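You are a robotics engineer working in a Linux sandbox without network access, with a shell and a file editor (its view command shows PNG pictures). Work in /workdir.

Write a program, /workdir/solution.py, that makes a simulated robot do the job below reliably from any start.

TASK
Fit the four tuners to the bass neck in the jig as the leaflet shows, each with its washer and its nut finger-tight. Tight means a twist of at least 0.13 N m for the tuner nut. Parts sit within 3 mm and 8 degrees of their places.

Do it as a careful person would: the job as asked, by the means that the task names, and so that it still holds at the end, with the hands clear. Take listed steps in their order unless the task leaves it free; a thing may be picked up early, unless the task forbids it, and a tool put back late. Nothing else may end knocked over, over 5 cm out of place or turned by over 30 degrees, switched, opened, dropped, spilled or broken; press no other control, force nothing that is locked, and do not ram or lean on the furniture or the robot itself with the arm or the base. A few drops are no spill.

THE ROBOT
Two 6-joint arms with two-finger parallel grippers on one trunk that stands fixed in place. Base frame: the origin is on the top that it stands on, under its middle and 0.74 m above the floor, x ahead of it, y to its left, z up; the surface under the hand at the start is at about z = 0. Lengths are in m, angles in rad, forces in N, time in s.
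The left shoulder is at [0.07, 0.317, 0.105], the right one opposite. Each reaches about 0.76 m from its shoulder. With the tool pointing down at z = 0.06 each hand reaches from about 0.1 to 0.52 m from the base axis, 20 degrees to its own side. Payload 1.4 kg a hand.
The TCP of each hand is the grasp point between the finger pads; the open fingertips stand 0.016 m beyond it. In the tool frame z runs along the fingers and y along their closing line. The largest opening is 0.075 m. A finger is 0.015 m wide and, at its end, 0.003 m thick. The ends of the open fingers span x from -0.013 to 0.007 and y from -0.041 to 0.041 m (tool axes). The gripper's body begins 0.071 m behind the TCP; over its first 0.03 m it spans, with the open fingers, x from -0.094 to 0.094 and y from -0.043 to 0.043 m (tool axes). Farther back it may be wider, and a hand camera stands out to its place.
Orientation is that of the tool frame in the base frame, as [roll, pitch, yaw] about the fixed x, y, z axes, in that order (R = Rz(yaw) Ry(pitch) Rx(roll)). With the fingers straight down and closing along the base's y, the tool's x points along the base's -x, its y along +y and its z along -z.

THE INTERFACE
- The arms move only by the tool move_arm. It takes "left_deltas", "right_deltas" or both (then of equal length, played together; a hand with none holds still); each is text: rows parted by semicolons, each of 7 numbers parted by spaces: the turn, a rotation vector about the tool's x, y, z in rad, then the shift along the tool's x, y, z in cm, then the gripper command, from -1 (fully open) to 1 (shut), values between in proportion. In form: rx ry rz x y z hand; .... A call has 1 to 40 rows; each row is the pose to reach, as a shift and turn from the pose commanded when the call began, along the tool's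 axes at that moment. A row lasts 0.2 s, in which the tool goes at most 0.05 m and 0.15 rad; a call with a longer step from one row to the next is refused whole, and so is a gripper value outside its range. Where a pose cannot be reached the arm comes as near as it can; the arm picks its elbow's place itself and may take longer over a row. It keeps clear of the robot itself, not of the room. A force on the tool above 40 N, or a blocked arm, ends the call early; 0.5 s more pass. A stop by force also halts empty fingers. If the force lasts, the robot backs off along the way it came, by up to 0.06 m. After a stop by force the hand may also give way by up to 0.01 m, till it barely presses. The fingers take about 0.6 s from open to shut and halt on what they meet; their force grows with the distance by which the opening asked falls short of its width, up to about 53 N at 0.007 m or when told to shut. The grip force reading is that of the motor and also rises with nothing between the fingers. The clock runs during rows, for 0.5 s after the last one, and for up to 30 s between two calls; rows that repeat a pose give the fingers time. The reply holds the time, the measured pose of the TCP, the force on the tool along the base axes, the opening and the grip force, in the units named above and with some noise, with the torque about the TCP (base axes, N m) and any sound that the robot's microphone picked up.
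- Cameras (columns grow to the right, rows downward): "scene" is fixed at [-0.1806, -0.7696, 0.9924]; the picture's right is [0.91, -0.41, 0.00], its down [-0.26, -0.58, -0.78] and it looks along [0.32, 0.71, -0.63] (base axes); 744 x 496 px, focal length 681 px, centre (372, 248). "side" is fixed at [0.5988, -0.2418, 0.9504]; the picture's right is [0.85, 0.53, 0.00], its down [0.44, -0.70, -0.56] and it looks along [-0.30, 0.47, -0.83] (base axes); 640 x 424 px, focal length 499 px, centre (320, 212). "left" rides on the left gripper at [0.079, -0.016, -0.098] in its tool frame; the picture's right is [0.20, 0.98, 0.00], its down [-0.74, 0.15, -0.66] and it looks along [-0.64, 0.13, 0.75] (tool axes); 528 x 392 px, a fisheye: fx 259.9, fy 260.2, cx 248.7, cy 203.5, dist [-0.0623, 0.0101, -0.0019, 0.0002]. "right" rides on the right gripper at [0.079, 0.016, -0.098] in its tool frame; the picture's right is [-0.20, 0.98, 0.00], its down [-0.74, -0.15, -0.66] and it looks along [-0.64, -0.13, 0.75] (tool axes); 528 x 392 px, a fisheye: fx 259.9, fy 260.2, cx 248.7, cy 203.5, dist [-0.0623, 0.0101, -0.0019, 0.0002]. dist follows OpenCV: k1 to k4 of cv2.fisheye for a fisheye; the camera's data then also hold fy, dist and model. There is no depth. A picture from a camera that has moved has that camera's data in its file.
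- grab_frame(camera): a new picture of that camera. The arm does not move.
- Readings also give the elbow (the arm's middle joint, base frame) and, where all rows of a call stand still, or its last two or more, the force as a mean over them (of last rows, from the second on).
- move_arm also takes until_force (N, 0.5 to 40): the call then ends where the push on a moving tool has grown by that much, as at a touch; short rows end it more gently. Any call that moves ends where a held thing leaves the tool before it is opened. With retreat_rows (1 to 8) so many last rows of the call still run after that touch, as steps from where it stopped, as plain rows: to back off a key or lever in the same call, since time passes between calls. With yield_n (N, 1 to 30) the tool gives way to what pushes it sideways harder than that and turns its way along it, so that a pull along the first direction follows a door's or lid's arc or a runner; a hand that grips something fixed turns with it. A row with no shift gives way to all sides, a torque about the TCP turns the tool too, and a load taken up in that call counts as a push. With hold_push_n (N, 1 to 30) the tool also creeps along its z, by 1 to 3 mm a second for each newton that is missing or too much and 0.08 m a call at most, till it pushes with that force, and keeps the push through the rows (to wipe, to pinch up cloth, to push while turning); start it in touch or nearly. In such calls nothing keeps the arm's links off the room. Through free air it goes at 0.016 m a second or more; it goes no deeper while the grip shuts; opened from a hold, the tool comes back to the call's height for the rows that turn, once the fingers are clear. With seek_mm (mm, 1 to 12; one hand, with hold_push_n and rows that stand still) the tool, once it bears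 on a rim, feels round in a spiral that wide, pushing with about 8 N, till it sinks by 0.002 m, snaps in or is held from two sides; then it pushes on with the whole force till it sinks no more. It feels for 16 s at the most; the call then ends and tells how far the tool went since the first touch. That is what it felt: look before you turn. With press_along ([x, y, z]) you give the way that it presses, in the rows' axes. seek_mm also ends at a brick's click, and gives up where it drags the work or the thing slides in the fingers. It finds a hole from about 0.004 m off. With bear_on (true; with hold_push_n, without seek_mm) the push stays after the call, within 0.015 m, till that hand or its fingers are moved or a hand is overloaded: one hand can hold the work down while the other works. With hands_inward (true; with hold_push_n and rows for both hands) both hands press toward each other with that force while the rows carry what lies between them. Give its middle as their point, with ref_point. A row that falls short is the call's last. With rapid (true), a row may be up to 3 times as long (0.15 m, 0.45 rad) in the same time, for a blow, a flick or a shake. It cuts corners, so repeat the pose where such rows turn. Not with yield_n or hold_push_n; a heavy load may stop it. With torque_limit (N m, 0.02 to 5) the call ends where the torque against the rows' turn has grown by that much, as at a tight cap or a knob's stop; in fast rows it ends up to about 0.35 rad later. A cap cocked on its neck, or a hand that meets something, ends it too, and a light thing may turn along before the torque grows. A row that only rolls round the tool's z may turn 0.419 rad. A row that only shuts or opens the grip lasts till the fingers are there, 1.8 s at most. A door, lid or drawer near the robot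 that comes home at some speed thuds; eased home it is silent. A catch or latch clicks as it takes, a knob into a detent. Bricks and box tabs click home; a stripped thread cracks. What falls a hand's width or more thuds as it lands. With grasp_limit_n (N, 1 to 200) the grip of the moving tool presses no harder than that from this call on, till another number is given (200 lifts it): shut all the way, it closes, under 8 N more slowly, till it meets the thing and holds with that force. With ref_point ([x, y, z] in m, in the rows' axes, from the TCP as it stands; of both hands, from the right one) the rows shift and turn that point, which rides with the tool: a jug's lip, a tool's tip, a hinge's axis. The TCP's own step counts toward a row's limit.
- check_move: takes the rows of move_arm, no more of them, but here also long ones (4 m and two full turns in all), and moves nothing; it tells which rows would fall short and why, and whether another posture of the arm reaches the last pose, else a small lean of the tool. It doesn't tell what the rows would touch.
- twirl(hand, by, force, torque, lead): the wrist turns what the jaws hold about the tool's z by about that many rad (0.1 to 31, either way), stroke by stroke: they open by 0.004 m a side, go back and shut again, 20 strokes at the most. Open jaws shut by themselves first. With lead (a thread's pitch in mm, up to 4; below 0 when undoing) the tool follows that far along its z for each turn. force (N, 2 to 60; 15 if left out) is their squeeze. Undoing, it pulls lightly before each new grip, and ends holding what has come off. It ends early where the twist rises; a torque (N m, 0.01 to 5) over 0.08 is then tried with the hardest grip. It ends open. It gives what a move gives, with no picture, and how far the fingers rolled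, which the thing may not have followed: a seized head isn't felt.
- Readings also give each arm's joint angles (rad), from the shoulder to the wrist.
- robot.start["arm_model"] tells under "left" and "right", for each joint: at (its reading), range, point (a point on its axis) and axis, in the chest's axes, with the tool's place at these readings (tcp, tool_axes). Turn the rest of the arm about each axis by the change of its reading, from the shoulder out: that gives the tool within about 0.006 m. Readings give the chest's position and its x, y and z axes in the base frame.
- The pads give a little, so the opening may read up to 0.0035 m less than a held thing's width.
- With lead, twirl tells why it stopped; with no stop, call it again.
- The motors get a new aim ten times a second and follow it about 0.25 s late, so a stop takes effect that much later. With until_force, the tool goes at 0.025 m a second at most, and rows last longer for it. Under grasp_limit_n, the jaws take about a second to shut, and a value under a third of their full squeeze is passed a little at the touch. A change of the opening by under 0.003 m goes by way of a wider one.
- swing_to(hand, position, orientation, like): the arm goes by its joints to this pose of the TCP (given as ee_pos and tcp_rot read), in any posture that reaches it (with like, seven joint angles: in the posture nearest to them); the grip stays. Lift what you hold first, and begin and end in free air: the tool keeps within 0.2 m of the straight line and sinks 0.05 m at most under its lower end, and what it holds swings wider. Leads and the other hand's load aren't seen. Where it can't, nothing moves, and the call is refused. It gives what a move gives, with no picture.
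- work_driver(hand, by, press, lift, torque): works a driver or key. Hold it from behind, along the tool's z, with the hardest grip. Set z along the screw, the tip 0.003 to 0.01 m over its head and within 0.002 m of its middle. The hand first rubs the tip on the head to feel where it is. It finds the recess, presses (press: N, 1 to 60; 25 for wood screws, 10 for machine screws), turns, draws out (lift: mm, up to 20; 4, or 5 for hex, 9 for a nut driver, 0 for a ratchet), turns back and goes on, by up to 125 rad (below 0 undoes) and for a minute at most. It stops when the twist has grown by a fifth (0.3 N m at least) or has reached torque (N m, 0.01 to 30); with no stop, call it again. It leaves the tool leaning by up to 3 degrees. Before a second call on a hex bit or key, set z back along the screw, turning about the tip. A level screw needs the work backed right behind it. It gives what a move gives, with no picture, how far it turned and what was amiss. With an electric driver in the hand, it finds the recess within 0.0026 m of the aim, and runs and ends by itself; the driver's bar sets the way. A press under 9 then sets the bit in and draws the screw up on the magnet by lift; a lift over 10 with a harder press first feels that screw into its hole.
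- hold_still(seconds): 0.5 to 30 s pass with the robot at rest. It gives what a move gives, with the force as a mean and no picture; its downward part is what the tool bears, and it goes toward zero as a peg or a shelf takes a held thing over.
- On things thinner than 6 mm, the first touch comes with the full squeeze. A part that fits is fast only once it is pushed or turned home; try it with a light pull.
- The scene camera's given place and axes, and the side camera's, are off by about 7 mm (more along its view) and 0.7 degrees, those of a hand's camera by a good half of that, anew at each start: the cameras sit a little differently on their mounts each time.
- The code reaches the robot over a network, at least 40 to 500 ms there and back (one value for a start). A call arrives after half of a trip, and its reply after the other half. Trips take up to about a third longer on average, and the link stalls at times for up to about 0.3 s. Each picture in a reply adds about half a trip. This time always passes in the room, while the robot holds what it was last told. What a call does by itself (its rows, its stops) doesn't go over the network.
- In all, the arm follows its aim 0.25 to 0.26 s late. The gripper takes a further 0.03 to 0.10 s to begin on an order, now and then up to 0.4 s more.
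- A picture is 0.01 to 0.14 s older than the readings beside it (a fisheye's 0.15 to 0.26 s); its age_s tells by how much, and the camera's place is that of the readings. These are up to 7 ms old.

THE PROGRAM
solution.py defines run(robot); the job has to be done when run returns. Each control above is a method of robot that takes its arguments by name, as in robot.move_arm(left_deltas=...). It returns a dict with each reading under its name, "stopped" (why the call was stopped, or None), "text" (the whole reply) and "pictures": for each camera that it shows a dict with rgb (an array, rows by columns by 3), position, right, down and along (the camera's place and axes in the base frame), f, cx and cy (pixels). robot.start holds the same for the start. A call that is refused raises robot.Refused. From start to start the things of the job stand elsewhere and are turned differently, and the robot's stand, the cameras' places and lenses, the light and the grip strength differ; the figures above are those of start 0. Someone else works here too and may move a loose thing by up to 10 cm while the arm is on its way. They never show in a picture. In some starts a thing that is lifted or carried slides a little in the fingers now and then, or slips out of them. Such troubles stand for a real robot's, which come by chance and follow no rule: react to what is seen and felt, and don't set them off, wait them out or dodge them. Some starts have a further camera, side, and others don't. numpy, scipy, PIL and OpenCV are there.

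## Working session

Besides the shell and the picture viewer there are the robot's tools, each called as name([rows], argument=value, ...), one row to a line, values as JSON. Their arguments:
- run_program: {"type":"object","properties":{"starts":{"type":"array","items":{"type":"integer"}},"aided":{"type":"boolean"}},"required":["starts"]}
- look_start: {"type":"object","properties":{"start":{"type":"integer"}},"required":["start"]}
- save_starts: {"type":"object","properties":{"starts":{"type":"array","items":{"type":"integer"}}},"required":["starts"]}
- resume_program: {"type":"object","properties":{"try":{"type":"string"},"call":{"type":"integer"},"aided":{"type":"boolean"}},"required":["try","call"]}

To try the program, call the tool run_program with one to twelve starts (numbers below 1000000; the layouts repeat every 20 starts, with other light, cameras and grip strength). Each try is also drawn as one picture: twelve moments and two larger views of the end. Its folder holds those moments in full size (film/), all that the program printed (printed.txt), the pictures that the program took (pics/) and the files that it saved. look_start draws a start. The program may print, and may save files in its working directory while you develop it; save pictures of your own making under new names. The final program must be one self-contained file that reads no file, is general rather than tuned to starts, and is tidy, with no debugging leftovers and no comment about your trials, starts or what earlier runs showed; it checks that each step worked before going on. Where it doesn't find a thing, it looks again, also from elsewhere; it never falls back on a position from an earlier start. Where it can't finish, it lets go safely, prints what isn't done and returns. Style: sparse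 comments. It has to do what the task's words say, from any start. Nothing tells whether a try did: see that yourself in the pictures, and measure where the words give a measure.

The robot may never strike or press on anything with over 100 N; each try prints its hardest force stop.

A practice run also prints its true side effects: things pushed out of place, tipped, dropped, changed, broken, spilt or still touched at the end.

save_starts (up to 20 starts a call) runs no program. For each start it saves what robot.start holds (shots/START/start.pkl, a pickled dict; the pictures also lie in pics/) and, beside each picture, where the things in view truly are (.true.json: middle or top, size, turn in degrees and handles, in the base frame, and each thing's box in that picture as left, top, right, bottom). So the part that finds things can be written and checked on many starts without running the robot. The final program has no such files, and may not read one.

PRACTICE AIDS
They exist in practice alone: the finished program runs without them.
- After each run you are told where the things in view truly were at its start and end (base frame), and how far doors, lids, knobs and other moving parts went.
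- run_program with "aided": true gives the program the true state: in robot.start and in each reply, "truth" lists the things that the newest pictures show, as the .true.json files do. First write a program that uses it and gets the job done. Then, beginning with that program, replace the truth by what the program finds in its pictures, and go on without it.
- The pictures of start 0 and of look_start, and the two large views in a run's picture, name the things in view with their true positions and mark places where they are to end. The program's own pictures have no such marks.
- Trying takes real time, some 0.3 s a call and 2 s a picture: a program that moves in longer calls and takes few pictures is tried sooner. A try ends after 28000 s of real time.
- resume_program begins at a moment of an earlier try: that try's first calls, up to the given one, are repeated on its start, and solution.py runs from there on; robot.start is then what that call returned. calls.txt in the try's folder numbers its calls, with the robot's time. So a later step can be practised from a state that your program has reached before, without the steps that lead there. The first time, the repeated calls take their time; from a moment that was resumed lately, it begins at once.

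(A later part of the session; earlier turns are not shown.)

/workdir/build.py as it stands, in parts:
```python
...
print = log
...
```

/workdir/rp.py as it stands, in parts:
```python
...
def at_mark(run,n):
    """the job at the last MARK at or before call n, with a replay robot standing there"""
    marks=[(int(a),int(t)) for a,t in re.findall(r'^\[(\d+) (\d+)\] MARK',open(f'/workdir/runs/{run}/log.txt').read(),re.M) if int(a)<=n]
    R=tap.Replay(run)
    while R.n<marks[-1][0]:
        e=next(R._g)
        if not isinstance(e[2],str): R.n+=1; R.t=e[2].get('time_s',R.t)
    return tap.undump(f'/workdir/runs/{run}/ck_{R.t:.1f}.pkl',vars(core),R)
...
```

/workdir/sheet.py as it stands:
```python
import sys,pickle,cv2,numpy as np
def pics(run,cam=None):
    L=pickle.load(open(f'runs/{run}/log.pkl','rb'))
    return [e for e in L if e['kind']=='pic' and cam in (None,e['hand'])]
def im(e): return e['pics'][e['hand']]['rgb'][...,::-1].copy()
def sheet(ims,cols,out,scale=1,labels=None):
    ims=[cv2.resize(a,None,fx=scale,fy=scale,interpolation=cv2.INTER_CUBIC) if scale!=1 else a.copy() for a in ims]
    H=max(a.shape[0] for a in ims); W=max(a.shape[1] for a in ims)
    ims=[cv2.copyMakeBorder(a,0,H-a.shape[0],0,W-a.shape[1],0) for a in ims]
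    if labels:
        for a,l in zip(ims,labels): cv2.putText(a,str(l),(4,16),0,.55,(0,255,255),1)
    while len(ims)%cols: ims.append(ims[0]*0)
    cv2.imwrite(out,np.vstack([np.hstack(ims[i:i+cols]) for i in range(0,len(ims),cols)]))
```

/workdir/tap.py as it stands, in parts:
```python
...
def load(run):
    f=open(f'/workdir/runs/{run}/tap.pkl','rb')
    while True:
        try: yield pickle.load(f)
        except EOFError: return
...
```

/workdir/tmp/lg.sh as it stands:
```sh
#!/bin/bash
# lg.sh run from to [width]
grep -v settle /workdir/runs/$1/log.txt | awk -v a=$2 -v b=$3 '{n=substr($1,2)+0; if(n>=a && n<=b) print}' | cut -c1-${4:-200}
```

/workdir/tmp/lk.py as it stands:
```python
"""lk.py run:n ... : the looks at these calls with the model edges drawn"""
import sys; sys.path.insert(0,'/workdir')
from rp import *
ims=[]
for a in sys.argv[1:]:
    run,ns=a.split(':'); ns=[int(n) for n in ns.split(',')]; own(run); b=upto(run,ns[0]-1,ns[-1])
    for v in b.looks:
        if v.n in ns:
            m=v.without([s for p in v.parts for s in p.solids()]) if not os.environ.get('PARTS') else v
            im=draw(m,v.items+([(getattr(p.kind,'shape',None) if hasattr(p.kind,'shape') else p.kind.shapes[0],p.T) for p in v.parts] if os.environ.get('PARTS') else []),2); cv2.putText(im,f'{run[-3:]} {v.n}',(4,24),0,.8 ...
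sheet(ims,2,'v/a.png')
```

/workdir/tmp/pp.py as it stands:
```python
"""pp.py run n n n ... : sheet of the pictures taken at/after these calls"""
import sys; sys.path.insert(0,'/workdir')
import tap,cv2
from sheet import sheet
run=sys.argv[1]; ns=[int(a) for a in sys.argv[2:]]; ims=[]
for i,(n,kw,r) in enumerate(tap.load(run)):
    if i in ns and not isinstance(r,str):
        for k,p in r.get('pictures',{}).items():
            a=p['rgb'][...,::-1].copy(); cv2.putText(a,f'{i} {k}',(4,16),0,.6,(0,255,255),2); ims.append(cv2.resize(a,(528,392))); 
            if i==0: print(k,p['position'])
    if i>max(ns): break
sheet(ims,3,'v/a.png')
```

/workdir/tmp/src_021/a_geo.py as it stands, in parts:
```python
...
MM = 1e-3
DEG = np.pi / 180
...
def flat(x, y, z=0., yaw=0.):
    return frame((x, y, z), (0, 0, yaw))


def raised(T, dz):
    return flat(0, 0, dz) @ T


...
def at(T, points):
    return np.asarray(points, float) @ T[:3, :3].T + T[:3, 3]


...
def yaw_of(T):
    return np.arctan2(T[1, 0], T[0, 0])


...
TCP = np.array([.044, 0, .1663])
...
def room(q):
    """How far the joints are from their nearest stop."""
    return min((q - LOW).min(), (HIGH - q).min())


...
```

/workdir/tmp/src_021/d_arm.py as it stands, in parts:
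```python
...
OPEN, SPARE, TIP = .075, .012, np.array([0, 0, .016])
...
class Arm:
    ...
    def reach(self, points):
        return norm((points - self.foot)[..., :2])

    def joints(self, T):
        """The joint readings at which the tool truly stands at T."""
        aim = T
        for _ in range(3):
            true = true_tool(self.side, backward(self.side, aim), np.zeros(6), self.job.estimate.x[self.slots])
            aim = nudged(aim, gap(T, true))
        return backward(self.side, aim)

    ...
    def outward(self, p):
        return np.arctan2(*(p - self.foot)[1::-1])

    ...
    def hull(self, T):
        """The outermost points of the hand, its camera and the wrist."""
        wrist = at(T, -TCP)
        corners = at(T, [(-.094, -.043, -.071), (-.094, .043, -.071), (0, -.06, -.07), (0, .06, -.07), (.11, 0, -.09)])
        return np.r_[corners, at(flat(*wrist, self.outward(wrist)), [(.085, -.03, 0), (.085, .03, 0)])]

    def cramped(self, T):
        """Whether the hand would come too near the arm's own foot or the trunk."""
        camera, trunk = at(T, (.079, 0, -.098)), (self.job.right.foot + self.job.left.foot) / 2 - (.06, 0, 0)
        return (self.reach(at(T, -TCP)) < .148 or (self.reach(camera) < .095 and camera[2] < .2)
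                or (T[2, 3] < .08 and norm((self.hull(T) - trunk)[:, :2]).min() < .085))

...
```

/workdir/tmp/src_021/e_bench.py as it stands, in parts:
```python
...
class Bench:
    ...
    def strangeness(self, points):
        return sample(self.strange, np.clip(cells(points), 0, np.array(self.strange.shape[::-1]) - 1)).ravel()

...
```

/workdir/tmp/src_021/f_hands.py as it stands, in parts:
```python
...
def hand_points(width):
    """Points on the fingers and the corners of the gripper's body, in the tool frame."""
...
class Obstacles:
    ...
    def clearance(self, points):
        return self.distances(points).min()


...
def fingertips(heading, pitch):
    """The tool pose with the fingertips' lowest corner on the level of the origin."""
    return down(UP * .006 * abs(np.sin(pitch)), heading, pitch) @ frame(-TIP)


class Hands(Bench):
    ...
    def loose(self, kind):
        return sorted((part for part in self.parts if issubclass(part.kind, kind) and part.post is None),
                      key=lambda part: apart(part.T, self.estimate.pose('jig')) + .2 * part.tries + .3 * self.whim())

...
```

```bash
cd /workdir; grep -E "^\[(22[3-9]|23[0-9]|24[0-7]) " runs/021_start47/log.txt | cut -c1-190; export OMP_NUM_THREADS=1; python tmp/pp.py 021_start47 240 243 245 205
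```

```text
[223 478]  neck right 0.85 [ 0.1  0.2 -0.4 -0.   0.1 -0. ] on jig [-0.1  3.5 83.4  0.7  0.7  0.1] [ 2.6 -1.7 -2.8]
[223 478] level 0.072
[224 482]  settle [ 0.7  2.8 -2.6] [-0.5  1.7  1.7  3.4  1.1  0.9]
[225 486]  settle [ 0.1  2.5 -3.4] [-0.7  2.6  1.3  6.8  1.9  1.1]
[226 486]  neck right 0.84 [-0.4 -0.1  0.5 -0.3 -0.   0. ] on jig [-0.3  2.3 70.1  0.3  0.3  0.2] [ 0.6 -0.3 -3.3]
[227 490]  settle [ 0.1  2.1 -3. ] [-0.9  3.2  1.5  9.3  2.3  1.8]
[228 494]  settle [ 1.2  1.3 -2.1] [-1.5  3.7  2.4  9.1  2.1  1.8]
[229 494]  neck right 0.81 [ 0.   4.2  0.4 -2.   0.4 -0. ] on jig [ 0.7  5.6 77.4 -1.9  0.4  0.2] [-0.2 -1.3 -4. ]
[230 498]  settle [ 1.2  1.3 -0.7] [-2.2  3.2  3.2  9.1  1.4  1.6]
[231 501]  settle [ 0.5 -0.7  0.5] [-1.8  3.6  1.9  8.9  1.2  1.8]
[232 501]  neck right 0.82 [ 0.3  0.1 -0.4 -0.1 -0.1  0.1] on jig [ 1.1 -0.6 72.4 -0.2 -0.1  0.1] [ 1.  -0.3 -2.7]
[233 505]  settle [ 1.4  0.6 -1. ] [-1.9  3.9  1.7  8.9  1.6  2.5]
[234 509]  settle [ 1.4  1.1 -1.5] [-2.1  4.5  1.4  9.8  2.1  2.9]
[235 509]  neck right 0.83 [-0.7 -0.5 -0.1 -0.1  0.  -0.2] on jig [-0.1  0.7 70.8  0.1  0.1  0. ] [ 0.5 -0.7 -3. ]
[235 509] level 0.06
[236 513]  settle [-0.8 -0.1  0.7] [-1.5  3.3  1.8  9.4  1.6  2.5]
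[237 513]  neck right 0.87 [ 0.4  0.3  0.2  0.1 -0.   0.1] on jig [ 0.   0.2 60.7 -0.  -0.1  0. ] [ 1.  -0.6 -2.7]
[237 513] level 0.051
[238 517]  settle [-0.  -1.   0.8] [-0.8  3.3  0.6  8.8  2.   2.3]
[239 521]  settle [ 0.2  0.5 -1.4] [-0.7  3.2  1.8  7.7  2.1  2.6]
[240 521]  neck right 0.88 [-0.2 -0.   0.1  0.   0.1  0. ] on jig [ 0.1  0.5 49.5  0.1  0.1  0.1] [ 1.8 -0.3 -3.4]
[240 521] level 0.042
[241 524]  settle [ 1.6 -1.1  5.8] [-1.5  1.  -1.6  9.4  0.5  1.5]
[242 528]  settle [ 0.1 -1.8  4.9] [-1.6 -0.6 -3.7  9.1 -1.7  0.3]
[243 528]  neck right 0.82 [ 0.1  0.1 -0.1 -0.4 -0.   0.1] on jig [ 0.8 -1.7 48.3 -1.1 -0.2 -0. ] [ 1.   0.2 -3. ]
[244 532]  settle [ 0.7 -0.9  2. ] [-2.1 -1.7 -2.6  6.5 -4.   0.9]
[245 532]  neck right 0.84 [-0.  -0.5  0.2 -1.2 -0.  -0.2] on jig [ 0.2 -1.2 48.2 -1.7  0.  -0. ] [ 0.7  0.2 -2.7]
[245 532] Trouble: the headstock has caught on a tuner.
[247 538] Trouble: a place is out of reach.
```

View /workdir/v/a.png

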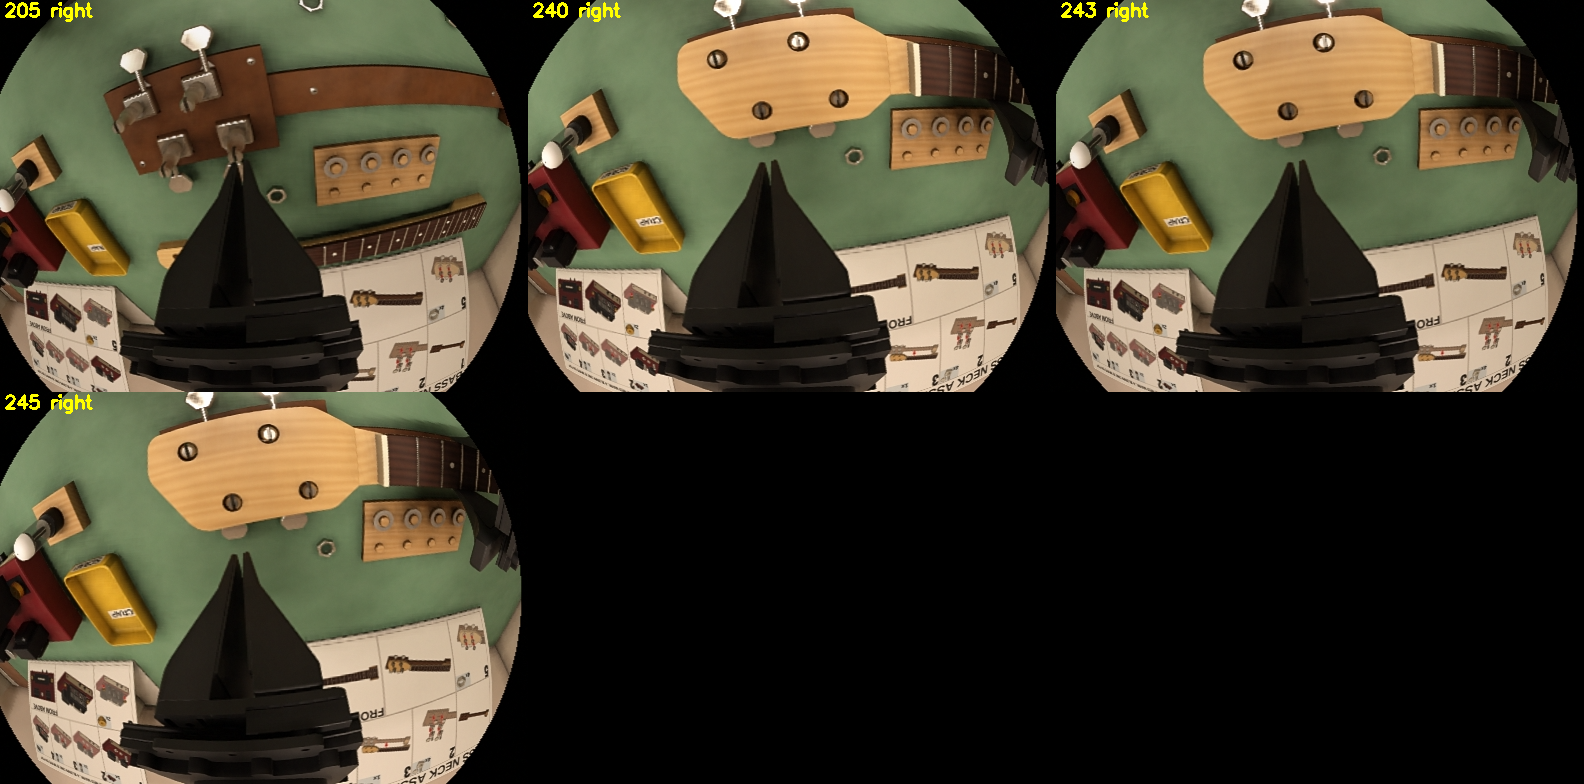

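```bash
cd /workdir; export OMP_NUM_THREADS=1; grep -E "^\[(9[0-9]|1[0-6][0-9]) " runs/021_start50/log.txt | grep -v "look" | cut -c1-210; python tmp/map.py 021_start50 94; cp v/a.png v/b.png
```

```text
[91 194]  home 2 1 [ 1.2 -0.6 -0.2 -0.4 -0.2 -0.1] [-0.5  1.9  0.8]
[94 198] MARK seat_tuner
[94 198] shift tuner left 4.89 [157.1 347.9  -0. ] 20
[95 207] Trouble: a place is out of reach.
[96 208] MARK recover
[96 208] shift tuner left 0.53 [377.8 408.4  -0. ] 0
[98 215]  confirm tuner 0.89 [ 0.5  1.5  0.  -0.  -0.  -0.5]
[99 217]  down [ 1.4 -1.5  1.5] [-0.2  0.  -0.2]
[100 218]  grip tuner 12.6 [ 1.7 -1.3  0.9] [1.6 0.  2.2]
[102 220]  hold 0.87 [-0.2  0.2  0.1  0.3  0.9  0.5] 12.7
[102 220]  to [340. -80.   0.]
[104 226]  hold 0.94 [ 0.5 -0.1 -0.2 -0.2  0.9  0. ] 12.7
[105 228]  put [2.1 0.6 1. ] [ 2.3 -2.7  0.6]
[107 230] fetch tuner right 0.43 [340.4 -80.6   0. ] 0
[110 241]  confirm tuner 0.75 [ 2.5  1.6 -0.  -0.   0.   1.5]
[111 244]  down [0.7 0.7 1.6] [-0.7 -1.1  1.2]
[112 244]  grip tuner 12.6 [0.9 0.8 1.2] [0.6 0.3 2.1]
[114 246]  hold 0.84 [-0.5 -0.1  0.1  0.3 -0.6  2. ] 12.6
[116 251]  hold 0.73 [ 0.  -0.3 -0.1 -0.5  0.6 -0.3] 12.6
[117 255]  settle [ 1.9  0.7 -0.5] [-0.8  3.5  0.4 -1.5  0.3  0.5]
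[118 259]  settle [ 0.5  0.3 -0.2] [ 0.   3.7 -0.  -1.9  1.8  0.7]
[122 267]  home 3 1 [ 0.2 -0.9  0.1 -0.2 -0.   0. ] [0.4 0.1 1.1]
[125 271] MARK seat_tuner
[125 271] shift tuner left 4.88 [157.1 347.9  -0. ] 20
[126 278] Trouble: a place is out of reach.
[127 279] MARK recover
[127 279] shift tuner left 4.94 [157.1 347.9  -0. ] 20
[127 279] Trouble: a place is out of reach.
[128 283] MARK recover
[128 283] shift tuner left 5.6 [157.1 347.9  -0. ] 20
[128 283] Trouble: a tuner cannot be got at.
[129 287] MARK recover
[135 296] neck [ 404.2 -182.9] 0.97
[135 296] board [306.3  47.7] 0.92
[155 327] MARK seek
[155 327] parts W[285 -12  16] W[287  28  16] W[288  69  16] W[290 109  16] N[208 234  13] N[201 -32  14] N[283 -76   3] N[245 162   3] T[158 350  27]
[155 327] shift tuner left 6.17 [157.5 349.9  -0. ] 20
[156 332] stopped in row 6 (left hand): the arm was blocked; the commanded pose is now the measured one stopped in row 6 (left hand): the arm was blocked; the commanded pose is now the measured one [-1.4 -1.  -
[156 332] Trouble: the left arm stopped: stopped in row 6 (left hand): the arm was blocked; the commanded pose is now the measured one.
[157 333] MARK recover
[157 333] shift tuner left 5.01 [157.5 349.9  -0. ] 20
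[159 338] stopped in row 4 (left hand): the arm was blocked; the commanded pose is now the measured one stopped in row 4 (left hand): the arm was blocked; the commanded pose is now the measured one [-1.3 -1.2 -
[159 338] Trouble: the left arm stopped: stopped in row 4 (left hand): the arm was blocked; the commanded pose is now the measured one.
[160 339] MARK recover
[160 339] shift tuner left 5.88 [157.5 349.9  -0. ] 20
[162 344] stopped in row 4 (left hand): the arm was blocked; the commanded pose is now the measured one stopped in row 4 (left hand): the arm was blocked; the commanded pose is now the measured one [-0.3 -0.5 -
[162 344] Trouble: the left arm stopped: stopped in row 4 (left hand): the arm was blocked; the commanded pose is now the measured one.
[163 345] MARK recover
[163 345] shift tuner left 5.4 [157.5 349.9  -0. ] 20
[163 345] Trouble: a tuner cannot be got at.
[164 348] MARK recover
[157.1 347.9  -0. ] [('right', []), ('left', [4.59, 5.54, 6.27])]
[377.8 408.4  -0. ] [('right', []), ('left', [0.03, 0.05, 0.09])]
174
```

View /workdir/v/b.png

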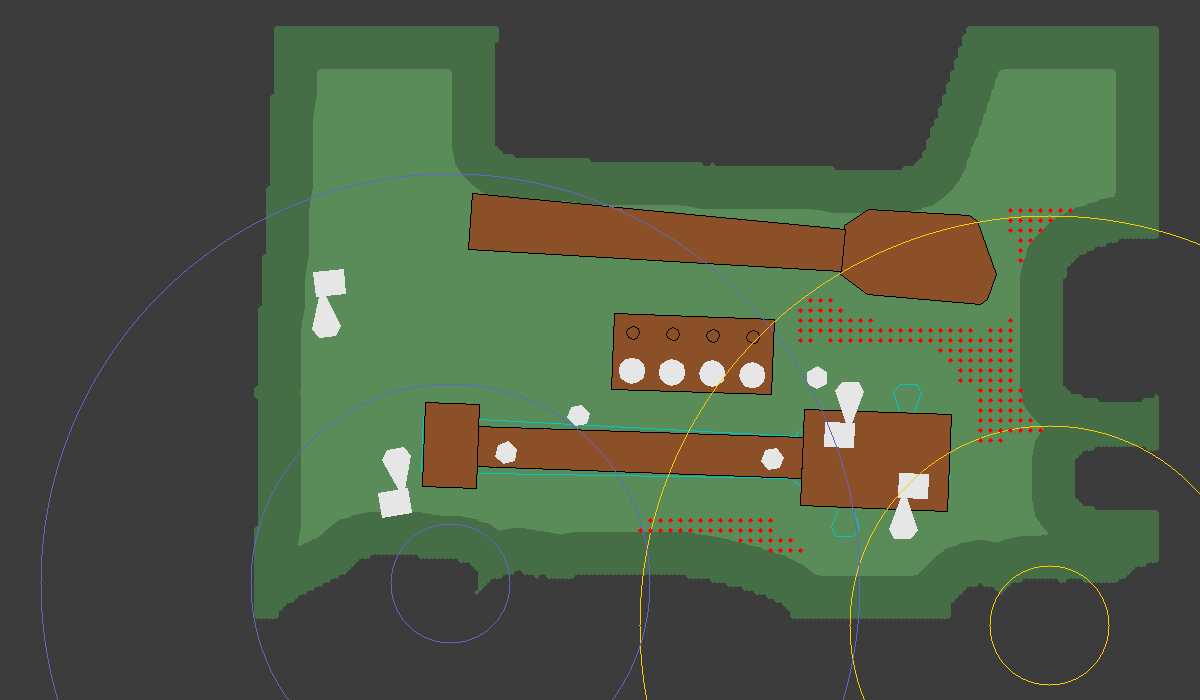

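```bash
cd /workdir; export OMP_NUM_THREADS=1; cat > tmp/g2.py <<'E'
import sys; sys.path.insert(0,'/workdir')
from rp import *
b=at_mark(sys.argv[1],int(sys.argv[2])); arm=b.left
part=min(b.loose(Tuner),key=lambda p:arm.reach(p.T[:3,3])); kind=Tuner
print('foot',arm.foot/MM,'reach',arm.reach(part.T[:3,3])/MM,'az',arm.outward(part.T[:3,3])/DEG,'yaw',yaw_of(part.T)/DEG)
obstacles=b.obstacles(part); points=np.r_[hand_points(kind.width), hand_points(kind.width + SPARE)]
for pitch in range(-50,51,10):
  for heading in np.arange(-180,180,15)*DEG:
    T=flat(*part.T[:2,3],.021)@fingertips(heading+arm.outward(part.T[:3,3]),pitch*DEG); q=arm.joints(T); qu=arm.joints(raised(T,.053))
    if min(room(q),room(qu))>-.05 and arm.reach(at(T,-TCP))>.12:
        print(pitch,round(heading/DEG),'q',q/DEG,'room %.2f %.2f'%(room(q),room(qu)),'wrist',round(arm.reach(at(T,-TCP))/MM),'cam',round(arm.reach(at(T,(.079,0,-.098)))/MM),'cr',int(arm.cramped(T)),'clear %.0f'%(obstacles.clearance(at(T,points))/MM),'hull %.0f'%(b.strangeness(arm.hull(T)).max()/MM),'ymax %.0f'%(arm.hull(T)[:,1].max()/MM))
E
python tmp/g2.py 021_start50 125; python - <<'E'
import sys; sys.path.insert(0,'/workdir')
import tap,numpy as np
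np.set_printoptions(precision=2,suppress=True)
n=0
for e in tap.load('021_start50'):
    if e[0]=='start' or isinstance(e[2],str): continue
    n+=1
    if n in (95,126,156,159,162): print(n,e[0],np.array(e[2]['left_ee_pos']),np.array(e[2]['left_joint angles']),e[2]['left_force'],e[2]['left_elbow'],e[2]['stopped'])
E
```

```text
foot [ 77.2 290.3 101.4] reach 98.47977655373327 az 35.775676439841746 yaw 8.914739689662053
-50 -135 q [ 61.8   0.6 157.   64.5 115.7 -24.3] room 0.31 0.08 wrist 120 cam 77 cr 1 clear -8 hull 17 ymax 338
-50 -120 q [ 46.5   5.9 151.3  64.9 116.  -24.5] room 0.40 0.11 wrist 146 cam 86 cr 1 clear -22 hull -8 ymax 337
-50 -105 q [ 33.5  11.  145.5  66.6 114.7 -22.8] room 0.37 0.10 wrist 171 cam 96 cr 0 clear -26 hull -30 ymax 338
-50 -90 q [ 21.8  15.5 139.8  69.  112.5 -20.1] room 0.33 0.08 wrist 195 cam 105 cr 0 clear -27 hull -52 ymax 339
-50 -75 q [ 11.   19.4 134.5  71.6 109.6 -16.8] room 0.29 0.06 wrist 216 cam 114 cr 0 clear -27 hull -61 ymax 353
-50 -60 q [  0.8  22.6 129.8  74.1 106.2 -13.3] room 0.24 0.02 wrist 233 cam 121 cr 0 clear -27 hull -63 ymax 376
-50 -45 q [ -9.1  25.2 126.   76.3 102.5  -9.7] room 0.20 -0.01 wrist 248 cam 127 cr 0 clear -17 hull -64 ymax 397
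-50 -30 q [-18.8  27.  123.1  78.   98.5  -6. ] room 0.17 -0.03 wrist 258 cam 131 cr 0 clear 4 hull -60 ymax 418
-50 -15 q [-28.3  28.  121.4  79.   94.5  -2.4] room 0.16 -0.04 wrist 264 cam 134 cr 0 clear 13 hull -8 ymax 472
-50 0 q [-37.8  28.3 120.8  79.4  90.3   1.3] room 0.15 -0.05 wrist 266 cam 135 cr 0 clear 14 hull 40 ymax 520
-50 15 q [-47.2  27.8 121.4  79.   86.1   5. ] room 0.16 -0.04 wrist 264 cam 134 cr 0 clear 16 hull 80 ymax 559
-50 30 q [-56.8  26.6 123.1  77.9  82.    8.6] room 0.18 -0.03 wrist 258 cam 131 cr 0 clear 19 hull 106 ymax 588
-50 45 q [-66.4  24.6 126.   76.2  78.1  12.3] room 0.21 -0.00 wrist 248 cam 127 cr 0 clear 23 hull 123 ymax 603
-50 60 q [-76.3  21.9 129.8  74.   74.3  15.8] room 0.24 0.03 wrist 233 cam 121 cr 0 clear 24 hull 121 ymax 605
-50 75 q [-86.6  18.5 134.5  71.5  70.9  19.2] room 0.29 0.06 wrist 216 cam 114 cr 0 clear 23 hull 108 ymax 592
-50 90 q [-97.4  14.5 139.8  68.9  67.8  22.4] room 0.33 0.09 wrist 195 cam 105 cr 0 clear 22 hull 88 ymax 572
-50 105 q [-109.     9.9  145.5   66.6   65.4   24.9] room 0.37 0.11 wrist 171 cam 96 cr 0 clear 20 hull 61 ymax 544
-50 120 q [-122.     4.8  151.3   65.    64.    26.4] room 0.40 0.11 wrist 146 cam 86 cr 1 clear 18 hull 60 ymax 505
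-50 135 q [-137.4   -0.5  157.    64.7   64.2   26. ] room 0.18 0.08 wrist 120 cam 77 cr 1 clear 16 hull 65 ymax 456
-40 -120 q [ 42.   -8.1 152.9  66.1 113.9 -32.4] room 0.38 0.09 wrist 133 cam 93 cr 1 clear -20 hull -2 ymax 364
-40 -105 q [ 29.9  -1.7 147.7  66.1 112.4 -29.7] room 0.38 0.11 wrist 157 cam 96 cr 0 clear -27 hull -23 ymax 363
-40 -90 q [ 19.    3.7 142.5  67.3 110.3 -26. ] room 0.36 0.10 wrist 180 cam 99 cr 0 clear -27 hull -44 ymax 361
-40 -75 q [  8.8   8.3 137.7  69.  107.6 -21.7] room 0.33 0.09 wrist 200 cam 103 cr 0 clear -26 hull -41 ymax 359
-40 -60 q [ -0.9  12.  133.5  70.8 104.5 -17.2] room 0.30 0.07 wrist 218 cam 105 cr 0 clear -26 hull -38 ymax 380
-40 -45 q [-10.3  14.8 130.   72.5 101.2 -12.6] room 0.27 0.05 wrist 231 cam 108 cr 0 clear -17 hull -37 ymax 398
-40 -30 q [-19.5  16.8 127.3  73.8  97.7  -8. ] room 0.25 0.03 wrist 241 cam 110 cr 0 clear 5 hull -37 ymax 417
-40 -15 q [-28.6  18.  125.7  74.6  94.   -3.3] room 0.23 0.02 wrist 247 cam 111 cr 0 clear 13 hull -14 ymax 466
-40 0 q [-37.7  18.3 125.2  74.9  90.3   1.3] room 0.23 0.01 wrist 249 cam 111 cr 0 clear 14 hull 30 ymax 510
-40 15 q [-46.8  17.8 125.7  74.6  86.6   5.9] room 0.23 0.02 wrist 247 cam 111 cr 0 clear 16 hull 66 ymax 546
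-40 30 q [-55.9  16.5 127.3  73.7  83.   10.6] room 0.25 0.03 wrist 241 cam 110 cr 0 clear 19 hull 92 ymax 572
-40 45 q [-65.1  14.3 130.   72.4  79.4  15.1] room 0.27 0.05 wrist 231 cam 108 cr 0 clear 22 hull 106 ymax 586
-40 60 q [-74.6  11.3 133.5  70.7  76.   19.7] room 0.30 0.07 wrist 218 cam 105 cr 0 clear 24 hull 105 ymax 588
-40 75 q [-84.3   7.4 137.7  68.9  72.9  24.1] room 0.33 0.09 wrist 200 cam 103 cr 0 clear 22 hull 93 ymax 577
-40 90 q [-94.5   2.8 142.5  67.2  70.1  28.2] room 0.36 0.11 wrist 180 cam 99 cr 0 clear 21 hull 73 ymax 557
-40 105 q [-105.4   -2.8  147.6   66.1   67.8   31.8] room 0.38 0.11 wrist 157 cam 96 cr 0 clear 20 hull 49 ymax 533
-40 120 q [-117.5   -9.2  152.8   66.2   66.2   34.4] room 0.38 0.09 wrist 133 cam 93 cr 1 clear 18 hull 59 ymax 499
-30 -105 q [ 24.5 -14.2 149.2  66.3 109.4 -37.9] room 0.38 0.11 wrist 141 cam 102 cr 1 clear -14 hull -16 ymax 387
-30 -90 q [ 14.8  -8.  144.9  66.2 107.4 -32.8] room 0.38 0.12 wrist 162 cam 99 cr 0 clear -10 hull -32 ymax 382
-30 -75 q [  5.6  -2.9 140.7  66.9 105.  -27.3] room 0.37 0.12 wrist 182 cam 96 cr 0 clear -13 hull -22 ymax 375
-30 -60 q [ -3.3   1.1 137.1  67.9 102.4 -21.6] room 0.35 0.11 wrist 198 cam 93 cr 1 clear -14 hull -15 ymax 385
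-30 -45 q [-12.    4.1 134.   68.9  99.6 -15.9] room 0.33 0.10 wrist 211 cam 91 cr 1 clear -5 hull -11 ymax 400
-30 -30 q [-20.6   6.3 131.8  69.8  96.6 -10.1] room 0.32 0.09 wrist 220 cam 89 cr 1 clear 8 hull -11 ymax 417
-30 -15 q [-29.2   7.5 130.4  70.4  93.5  -4.4] room 0.31 0.08 wrist 226 cam 88 cr 1 clear 13 hull -14 ymax 459
-30 0 q [-37.7   7.9 129.9  70.6  90.4   1.3] room 0.30 0.08 wrist 228 cam 87 cr 1 clear 13 hull 18 ymax 497
-30 15 q [-46.1   7.3 130.4  70.4  87.2   7. ] room 0.31 0.08 wrist 226 cam 88 cr 1 clear 15 hull 46 ymax 529
-30 30 q [-54.7   5.9 131.8  69.8  84.1  12.7] room 0.32 0.09 wrist 220 cam 89 cr 1 clear 18 hull 72 ymax 552
-30 45 q [-63.3   3.6 134.   68.9  81.1  18.4] room 0.33 0.10 wrist 211 cam 91 cr 1 clear 22 hull 84 ymax 564
-30 60 q [-72.    0.4 137.1  67.8  78.2  24.1] room 0.35 0.11 wrist 198 cam 93 cr 1 clear 24 hull 85 ymax 567
-30 75 q [-80.9  -3.7 140.7  66.8  75.5  29.7] room 0.37 0.12 wrist 182 cam 96 cr 0 clear 22 hull 74 ymax 558
-30 90 q [-90.1  -8.9 144.8  66.2  73.1  35.1] room 0.38 0.13 wrist 162 cam 99 cr 0 clear 21 hull 55 ymax 539
-30 105 q [-99.9 -15.2 149.2  66.3  71.   40.2] room 0.38 0.12 wrist 141 cam 102 cr 1 clear 19 hull 44 ymax 518
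-20 -105 q [ 16.4 -25.6 150.2  66.8 105.  -48.2] room 0.37 0.12 wrist 123 cam 113 cr 1 clear -3 hull -11 ymax 411
-20 -90 q [  8.6 -19.3 146.8  65.7 103.4 -41. ] room 0.39 0.14 wrist 143 cam 105 cr 1 clear 0 hull -26 ymax 402
-20 -75 q [  0.8 -14.1 143.5  65.4 101.6 -33.8] room 0.40 0.15 wrist 160 cam 96 cr 0 clear -4 hull -11 ymax 390
-20 -60 q [ -6.9 -10.  140.6  65.5  99.6 -26.7] room 0.39 0.15 wrist 175 cam 86 cr 1 clear -4 hull 8 ymax 391
-20 -45 q [-14.6  -6.9 138.2  65.9  97.4 -19.7] room 0.39 0.15 wrist 187 cam 78 cr 1 clear 1 hull 17 ymax 402
-20 -30 q [-22.3  -4.7 136.3  66.2  95.2 -12.6] room 0.38 0.14 wrist 195 cam 70 cr 1 clear 11 hull 18 ymax 416
-20 -15 q [-29.9  -3.5 135.2  66.5  92.8  -5.7] room 0.38 0.14 wrist 200 cam 65 cr 1 clear 12 hull 10 ymax 451
-20 0 q [-37.6  -3.1 134.8  66.6  90.4   1.3] room 0.37 0.14 wrist 202 cam 63 cr 1 clear 13 hull 1 ymax 483
-20 15 q [-45.2  -3.6 135.2  66.5  88.    8.2] room 0.38 0.14 wrist 200 cam 65 cr 1 clear 15 hull 25 ymax 508
-20 30 q [-52.9  -5.  136.3  66.2  85.6  15.2] room 0.38 0.14 wrist 195 cam 70 cr 1 clear 17 hull 47 ymax 527
-20 45 q [-60.6  -7.4 138.1  65.8  83.3  22.2] room 0.39 0.15 wrist 187 cam 78 cr 1 clear 21 hull 58 ymax 539
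-20 60 q [-68.3 -10.6 140.6  65.5  81.1  29.2] room 0.39 0.15 wrist 175 cam 86 cr 1 clear 24 hull 61 ymax 541
-20 75 q [-76.  -14.8 143.5  65.3  79.   36.3] room 0.40 0.15 wrist 160 cam 96 cr 0 clear 22 hull 51 ymax 535
-20 90 q [-83.7 -20.1 146.8  65.6  77.1  43.4] room 0.39 0.14 wrist 143 cam 105 cr 1 clear 20 hull 36 ymax 520
-20 105 q [-91.6 -26.6 150.1  66.8  75.5  50.6] room 0.37 0.13 wrist 123 cam 113 cr 1 clear 19 hull 46 ymax 499
-10 -90 q [ -0.6 -29.4 148.2  65.7  97.8 -51.4] room 0.39 0.16 wrist 124 cam 114 cr 1 clear 5 hull -17 ymax 421
-10 -75 q [ -6.2 -24.8 146.   64.5  96.8 -42.1] room 0.41 0.18 wrist 138 cam 101 cr 1 clear 2 hull -6 ymax 405
-10 -60 q [-12.2 -21.1 143.9  63.8  95.7 -33.1] room 0.42 0.19 wrist 151 cam 86 cr 1 clear 0 hull 17 ymax 396
-10 -45 q [-18.4 -18.3 142.2  63.5  94.5 -24.3] room 0.43 0.19 wrist 161 cam 71 cr 1 clear 6 hull 37 ymax 405
-10 -30 q [-24.7 -16.3 140.9  63.3  93.2 -15.7] room 0.43 0.20 wrist 168 cam 56 cr 1 clear 11 hull 40 ymax 416
-10 -15 q [-31.1 -15.1 140.1  63.2  91.8  -7.2] room 0.43 0.20 wrist 172 cam 45 cr 1 clear 13 hull 31 ymax 442
-10 0 q [-37.5 -14.8 139.8  63.2  90.4   1.3] room 0.43 0.20 wrist 173 cam 40 cr 1 clear 12 hull 20 ymax 466
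-10 15 q [-43.9 -15.2 140.1  63.2  89.    9.7] room 0.43 0.20 wrist 172 cam 45 cr 1 clear 14 hull 5 ymax 485
-10 30 q [-50.3 -16.5 140.9  63.3  87.7  18.2] room 0.43 0.20 wrist 168 cam 56 cr 1 clear 17 hull 20 ymax 500
-10 45 q [-56.6 -18.6 142.2  63.5  86.3  26.8] room 0.43 0.19 wrist 161 cam 71 cr 1 clear 21 hull 29 ymax 509
-10 60 q [-62.8 -21.6 143.9  63.8  85.1  35.6] room 0.42 0.19 wrist 151 cam 86 cr 1 clear 24 hull 31 ymax 511
-10 75 q [-68.8 -25.4 145.9  64.5  83.9  44.6] room 0.41 0.18 wrist 138 cam 101 cr 1 clear 21 hull 25 ymax 508
-10 90 q [-74.4 -30.1 148.2  65.7  82.9  54. ] room 0.39 0.16 wrist 124 cam 114 cr 1 clear 20 hull 19 ymax 499
0 -60 q [-20.  -31.7 146.9  63.1  90.2 -41.3] room 0.43 0.21 wrist 126 cam 90 cr 1 clear 6 hull 29 ymax 403
0 -45 q [-24.1 -29.7 146.   62.   90.3 -30.3] room 0.45 0.23 wrist 133 cam 70 cr 1 clear 8 hull 50 ymax 407
0 -30 q [-28.4 -28.3 145.3  61.2  90.4 -19.7] room 0.47 0.24 wrist 138 cam 50 cr 1 clear 11 hull 60 ymax 417
0 -15 q [-32.9 -27.4 144.9  60.8  90.4  -9.1] room 0.47 0.25 wrist 141 cam 30 cr 1 clear 11 hull 47 ymax 433
0 0 q [-37.4 -27.2 144.7  60.6  90.5   1.3] room 0.48 0.25 wrist 142 cam 19 cr 1 clear 11 hull 20 ymax 448
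0 15 q [-42.  -27.5 144.9  60.8  90.6  11.7] room 0.47 0.25 wrist 141 cam 30 cr 1 clear 12 hull 1 ymax 460
0 30 q [-46.5 -28.4 145.3  61.2  90.6  22.2] room 0.47 0.24 wrist 138 cam 50 cr 1 clear 16 hull -1 ymax 469
0 45 q [-50.8 -29.9 146.   62.   90.7  32.9] room 0.45 0.23 wrist 133 cam 70 cr 1 clear 20 hull 10 ymax 475
0 60 q [-54.7 -32.  146.8  63.1  90.7  44. ] room 0.43 0.21 wrist 126 cam 90 cr 1 clear 24 hull 10 ymax 478
95 move_arm [0.34 0.3  0.2 ] [-0.02  0.1   0.    1.4   1.49  1.57  0.03] [-0.7, 0.1, 0.4] [0.1051, 0.3003, 0.3692] None
126 move_arm [0.34 0.31 0.2 ] [-0.02  0.1   0.    1.41  1.49  1.57  0.03] [1.6, 0.3, 0.1] [0.1046, 0.302, 0.3678] None
156 move_arm [0.27 0.42 0.16] [-0.5   0.05  0.    1.64  1.44  1.52 -0.17] [-1.4, -1.0, -2.4] [0.0875, 0.3146, 0.3703] stopped in row 6 (left hand): the arm was blocked; the commanded pose is now the measured one
159 move_arm [0.26 0.41 0.16] [-0.52  0.    0.    1.69  1.44  1.49 -0.13] [-1.3, -1.2, -0.5] [0.0774, 0.311, 0.3677] stopped in row 4 (left hand): the arm was blocked; the commanded pose is now the measured one
162 move_arm [0.26 0.4  0.16] [-0.53 -0.03  0.    1.72  1.44  1.46 -0.1 ] [-0.3, -0.5, -0.3] [0.0663, 0.3049, 0.3665] stopped in row 4 (left hand): the arm was blocked; the commanded pose is now the measured one
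```

View /workdir/runs/021_start50/film.png

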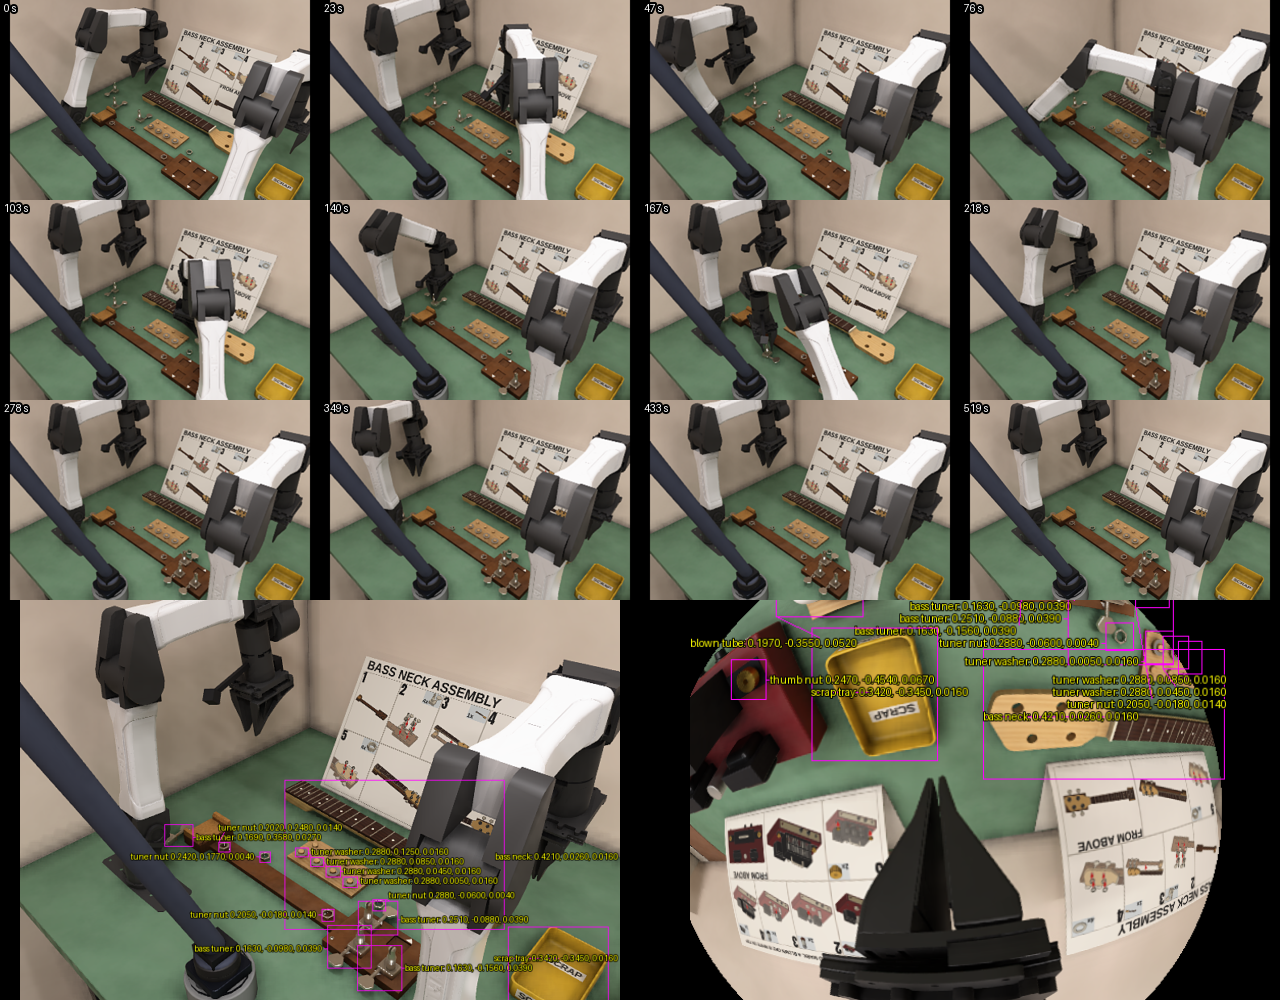

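```bash
cd /workdir; export OMP_NUM_THREADS=1; tmp/lg.sh 021_start44 428 470 230 | head -50; echo; for s in 40 46 48; do grep -B4 -A7 "nut is no longer" runs/021_start$s/log.txt | grep -E "confirm|fetch|shift|Trouble" | cut -c1-150; echo; done; tmp/lg.sh 021_start52 80 104 200 | grep -v look
```

```text
[428 1065]  down [0.4 0.  6.7 0.  0.  0. ] [ 1.  -0.4  1.6]
[429 1066] MARK start_nut
[430 1074]  turn 0.43 [-0.6  0.7  7.9] [ 1.7 -0.9  1.7] 0.09 18.1
[432 1080] chest axes: [[1.0, 0.0, 0.0], [0.0, 1.0, 0.0], [0.0, 0.0, 1.0]] None [ 1.2 -0.1 -0.7]
[432 1080] Trouble: the right arm stopped: out of reach.
[434 1083] MARK recover
[437 1089] look right {'board', 'neck'}  [-0.6  0.3  0.1  0.   0.1  0.2]
[442 1103]  turn 1.1 [-0.5  0.1  4.7] [1.1 0.6 0.7] 0.05 17.9
[444 1109] chest axes: [[1.0, 0.0, 0.0], [0.0, 1.0, 0.0], [0.0, 0.0, 1.0]] None [ 0.1 -0.5  0.2]
[444 1109] Trouble: the right arm stopped: out of reach.
[446 1113] MARK recover
[449 1119] look right {'board', 'neck'}  [-0.5  0.2  0.   0.   0.   0.2]
[454 1137]  turn 1.77 [-0.7  0.9  3.6] [1.3 0.5 1.7] 0.05 18.1
[456 1143] chest axes: [[1.0, 0.0, 0.0], [0.0, 1.0, 0.0], [0.0, 0.0, 1.0]] None [-0.1 -0.9 -1. ]
[456 1143] Trouble: the right arm stopped: out of reach.
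[458 1146] MARK recover
[461 1152] look right {'board', 'neck'}  [-0.3  0.3  0.1  0.   0.   0.2]
[466 1167]  turn 2.43 [-0.2  0.   4.9] [0.7 2.  1.1] 0.07 17.9
[468 1173] chest axes: [[1.0, 0.0, 0.0], [0.0, 1.0, 0.0], [0.0, 0.0, 1.0]] None [-0.1 -0.5 -0.1]
[468 1173] Trouble: the right arm stopped: out of reach.
[470 1176] MARK recover

[358 952]  confirm nut 0.0 [-1.1 -0.5  0.  -0.  -0.   0.4]
[359 952]  confirm nut 0.0 [-0.9 -0.3  0.  -0.  -0.   0.8]
[359 952] Trouble: a nut is no longer where it was.
[370 976]  confirm nut 0.0 [-0.2 -0.1  0.  -0.  -0.  -1.2]
[371 976]  confirm nut 0.0 [-0.1 -0.2  0.  -0.  -0.   0.8]
[371 976] Trouble: a nut is no longer where it was.
[382 998]  confirm nut 0.0 [-0.9 -0.1  0.  -0.  -0.  -0.2]
[383 998]  confirm nut 0.0 [-0.9  0.   0.  -0.  -0.  -0.3]
[383 998] Trouble: a nut is no longer where it was.

[183 409]  confirm nut 0.0 [ 0.2 -0.4  0.   0.  -0.  -3. ]
[184 409]  confirm nut 0.0 [ 0.1 -0.3  0.   0.  -0.  -3.1]
[184 409] Trouble: a nut is no longer where it was.
[195 430]  confirm nut 0.0 [ 0.3 -0.1  0.   0.  -0.   1.7]
[196 430]  confirm nut 0.0 [ 0.3 -0.1  0.   0.  -0.   1.8]
[196 430] Trouble: a nut is no longer where it was.
[564 1513]  confirm nut 0.0 [-1.8 -0.5  0.   0.  -0.   0.1]
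[565 1513]  confirm nut 0.0 [-1.7 -0.5  0.   0.  -0.  -0.5]
[565 1513] Trouble: a nut is no longer where it was.
[579 1546]  confirm nut 0.0 [-0.4  0.2  0.   0.  -0.   0.6]
[580 1546]  confirm nut 0.0 [-0.3  0.1  0.   0.  -0.   0.7]
[580 1546] Trouble: a nut is no longer where it was.
[593 1578]  confirm nut 0.0 [ 0.1  0.   0.   0.  -0.  -0.2]
[594 1578]  confirm nut 0.0 [-0.   0.   0.   0.  -0.  -1.2]
[594 1578] Trouble: a nut is no longer where it was.

[333 731]  confirm nut 0.0 [-0.5 -0.2 -0.   0.   0.  -2.2]
[334 731]  confirm nut 0.0 [-0.7 -0.1 -0.  -0.   0.  -2.2]
[334 731] Trouble: a nut is no longer where it was.

[83 157]  home 3 1 [ 1.   0.2  1.7 -0.1 -0.3 -0.4] [0.9 0.2 1.2]
[86 161]  hold 0.78 [-0.3  0.1 -0.   0.5 -0.7  0.9] 12.7
[91 174]  home 3 -1 [ 1.   0.9  2.7  0.1 -0.3 -0.8] [1.7 1.7 3.1]
[94 178]  hold 0.91 [-0.  -0.2  0.1  1.  -0.4 -0.2] 12.7
[99 191]  home 3 1 [ 1.5 -0.4  1.4 -0.2 -0.3 -0.6] [ 1.6 -0.2  1.8]
[100 192] Trouble: a tuner does not sink into its pocket.
[100 192]  to [150. -70.   0.]
[102 197]  hold 0.86 [-0.   1.  -0.1 -1.9 -1.3  0.3] 12.7
[103 199]  put [-0.3  0.1  1.3] [ 0.1 -0.1  3.2]
```

```bash
cd /workdir; export OMP_NUM_THREADS=1; grep -h "confirm nut" runs/021_start*/log.txt runs/019_start*/log.txt | awk '{print $5}' | sort -n | tr '\n' ' '; echo;  grep -h "hold" runs/021_start*/log.txt | awk '$NF>17 && $NF<22{print $4}' | sort -n | tr '\n' ' '; echo; PARTS=1 python tmp/lk.py 021_start40:358 021_start46:183,564 021_start48:333
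```

```text
0.0 0.0 0.0 0.0 0.0 0.0 0.0 0.0 0.0 0.0 0.0 0.0 0.0 0.0 0.0 0.0 0.0 0.0 0.75 0.76 0.78 0.78 0.79 0.8 0.8 0.81 0.81 0.81 0.82 0.83 0.84 0.84 0.84 0.84 0.84 0.84 0.85 0.86 0.86 0.86 0.87 0.87 0.87 0.87 0.88 0.88 0.88 0.89 0.89 0.89 0.89 0.89 0.9 0.9 0.9 0.9 0.9 0.9 0.9 0.9 0.9 0.9 0.91 0.91 0.91 0.91 0.91 0.92 0.92 0.92 0.92 0.92 0.92 0.92 0.92 0.92 0.92 0.93 0.93 0.93 0.93 0.93 0.93 0.93 0.93 0.93 0.93 0.93 0.93 0.93 0.93 0.93 0.93 0.94 0.94 0.94 0.94 0.94 0.94 0.94 0.94 0.95 0.95 0.95 0.95 0.95 0.96 0.96 0.96 0.96 0.96 0.96 0.96 0.96 0.96 0.96 0.96 0.96 0.96 0.96 0.96 0.96 0.96 0.96 0.96 0.96 0.96 0.96 0.96 0.96 0.96 0.96 0.97 0.97 0.97 0.97 0.97 0.97 0.98 0.98 0.98 0.98 0.98 0.98 0.98 0.98 0.98 1.0 1.0 1.0 
0.0 0.27 0.28 0.29 0.32 0.32 0.33 0.34 0.35 0.36 0.37 0.37 0.38 0.39 0.39 0.4 0.4 0.41 0.42 0.42 0.43 0.43 0.43 0.44 0.44 0.44 0.45 0.45 0.45 0.45 0.46 0.46 0.46 0.47 0.47 0.48 0.48 0.49 0.49 0.49 0.49 0.5 0.5 0.5 0.5 0.5 0.51 0.51 0.51 0.52 0.52 0.52 0.52 0.53 0.53 0.53 0.54 0.54 0.54 0.55 0.55 0.55 0.55 0.56 0.56 0.56 0.56 0.56 0.56 0.57 0.58 0.58 0.58 0.58 0.59 0.59 0.6 0.6 0.6 0.6 0.6 0.61 0.61 0.61 0.62 0.62 0.63 0.63 0.63 0.63 0.63 0.64 0.64 0.65 0.66 0.67 0.68 0.68 0.69 0.69 0.7 0.7 0.71 0.71 0.71 0.74 0.74 0.76 0.78 0.78 0.83 0.84 0.86 0.95 1.0 
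```

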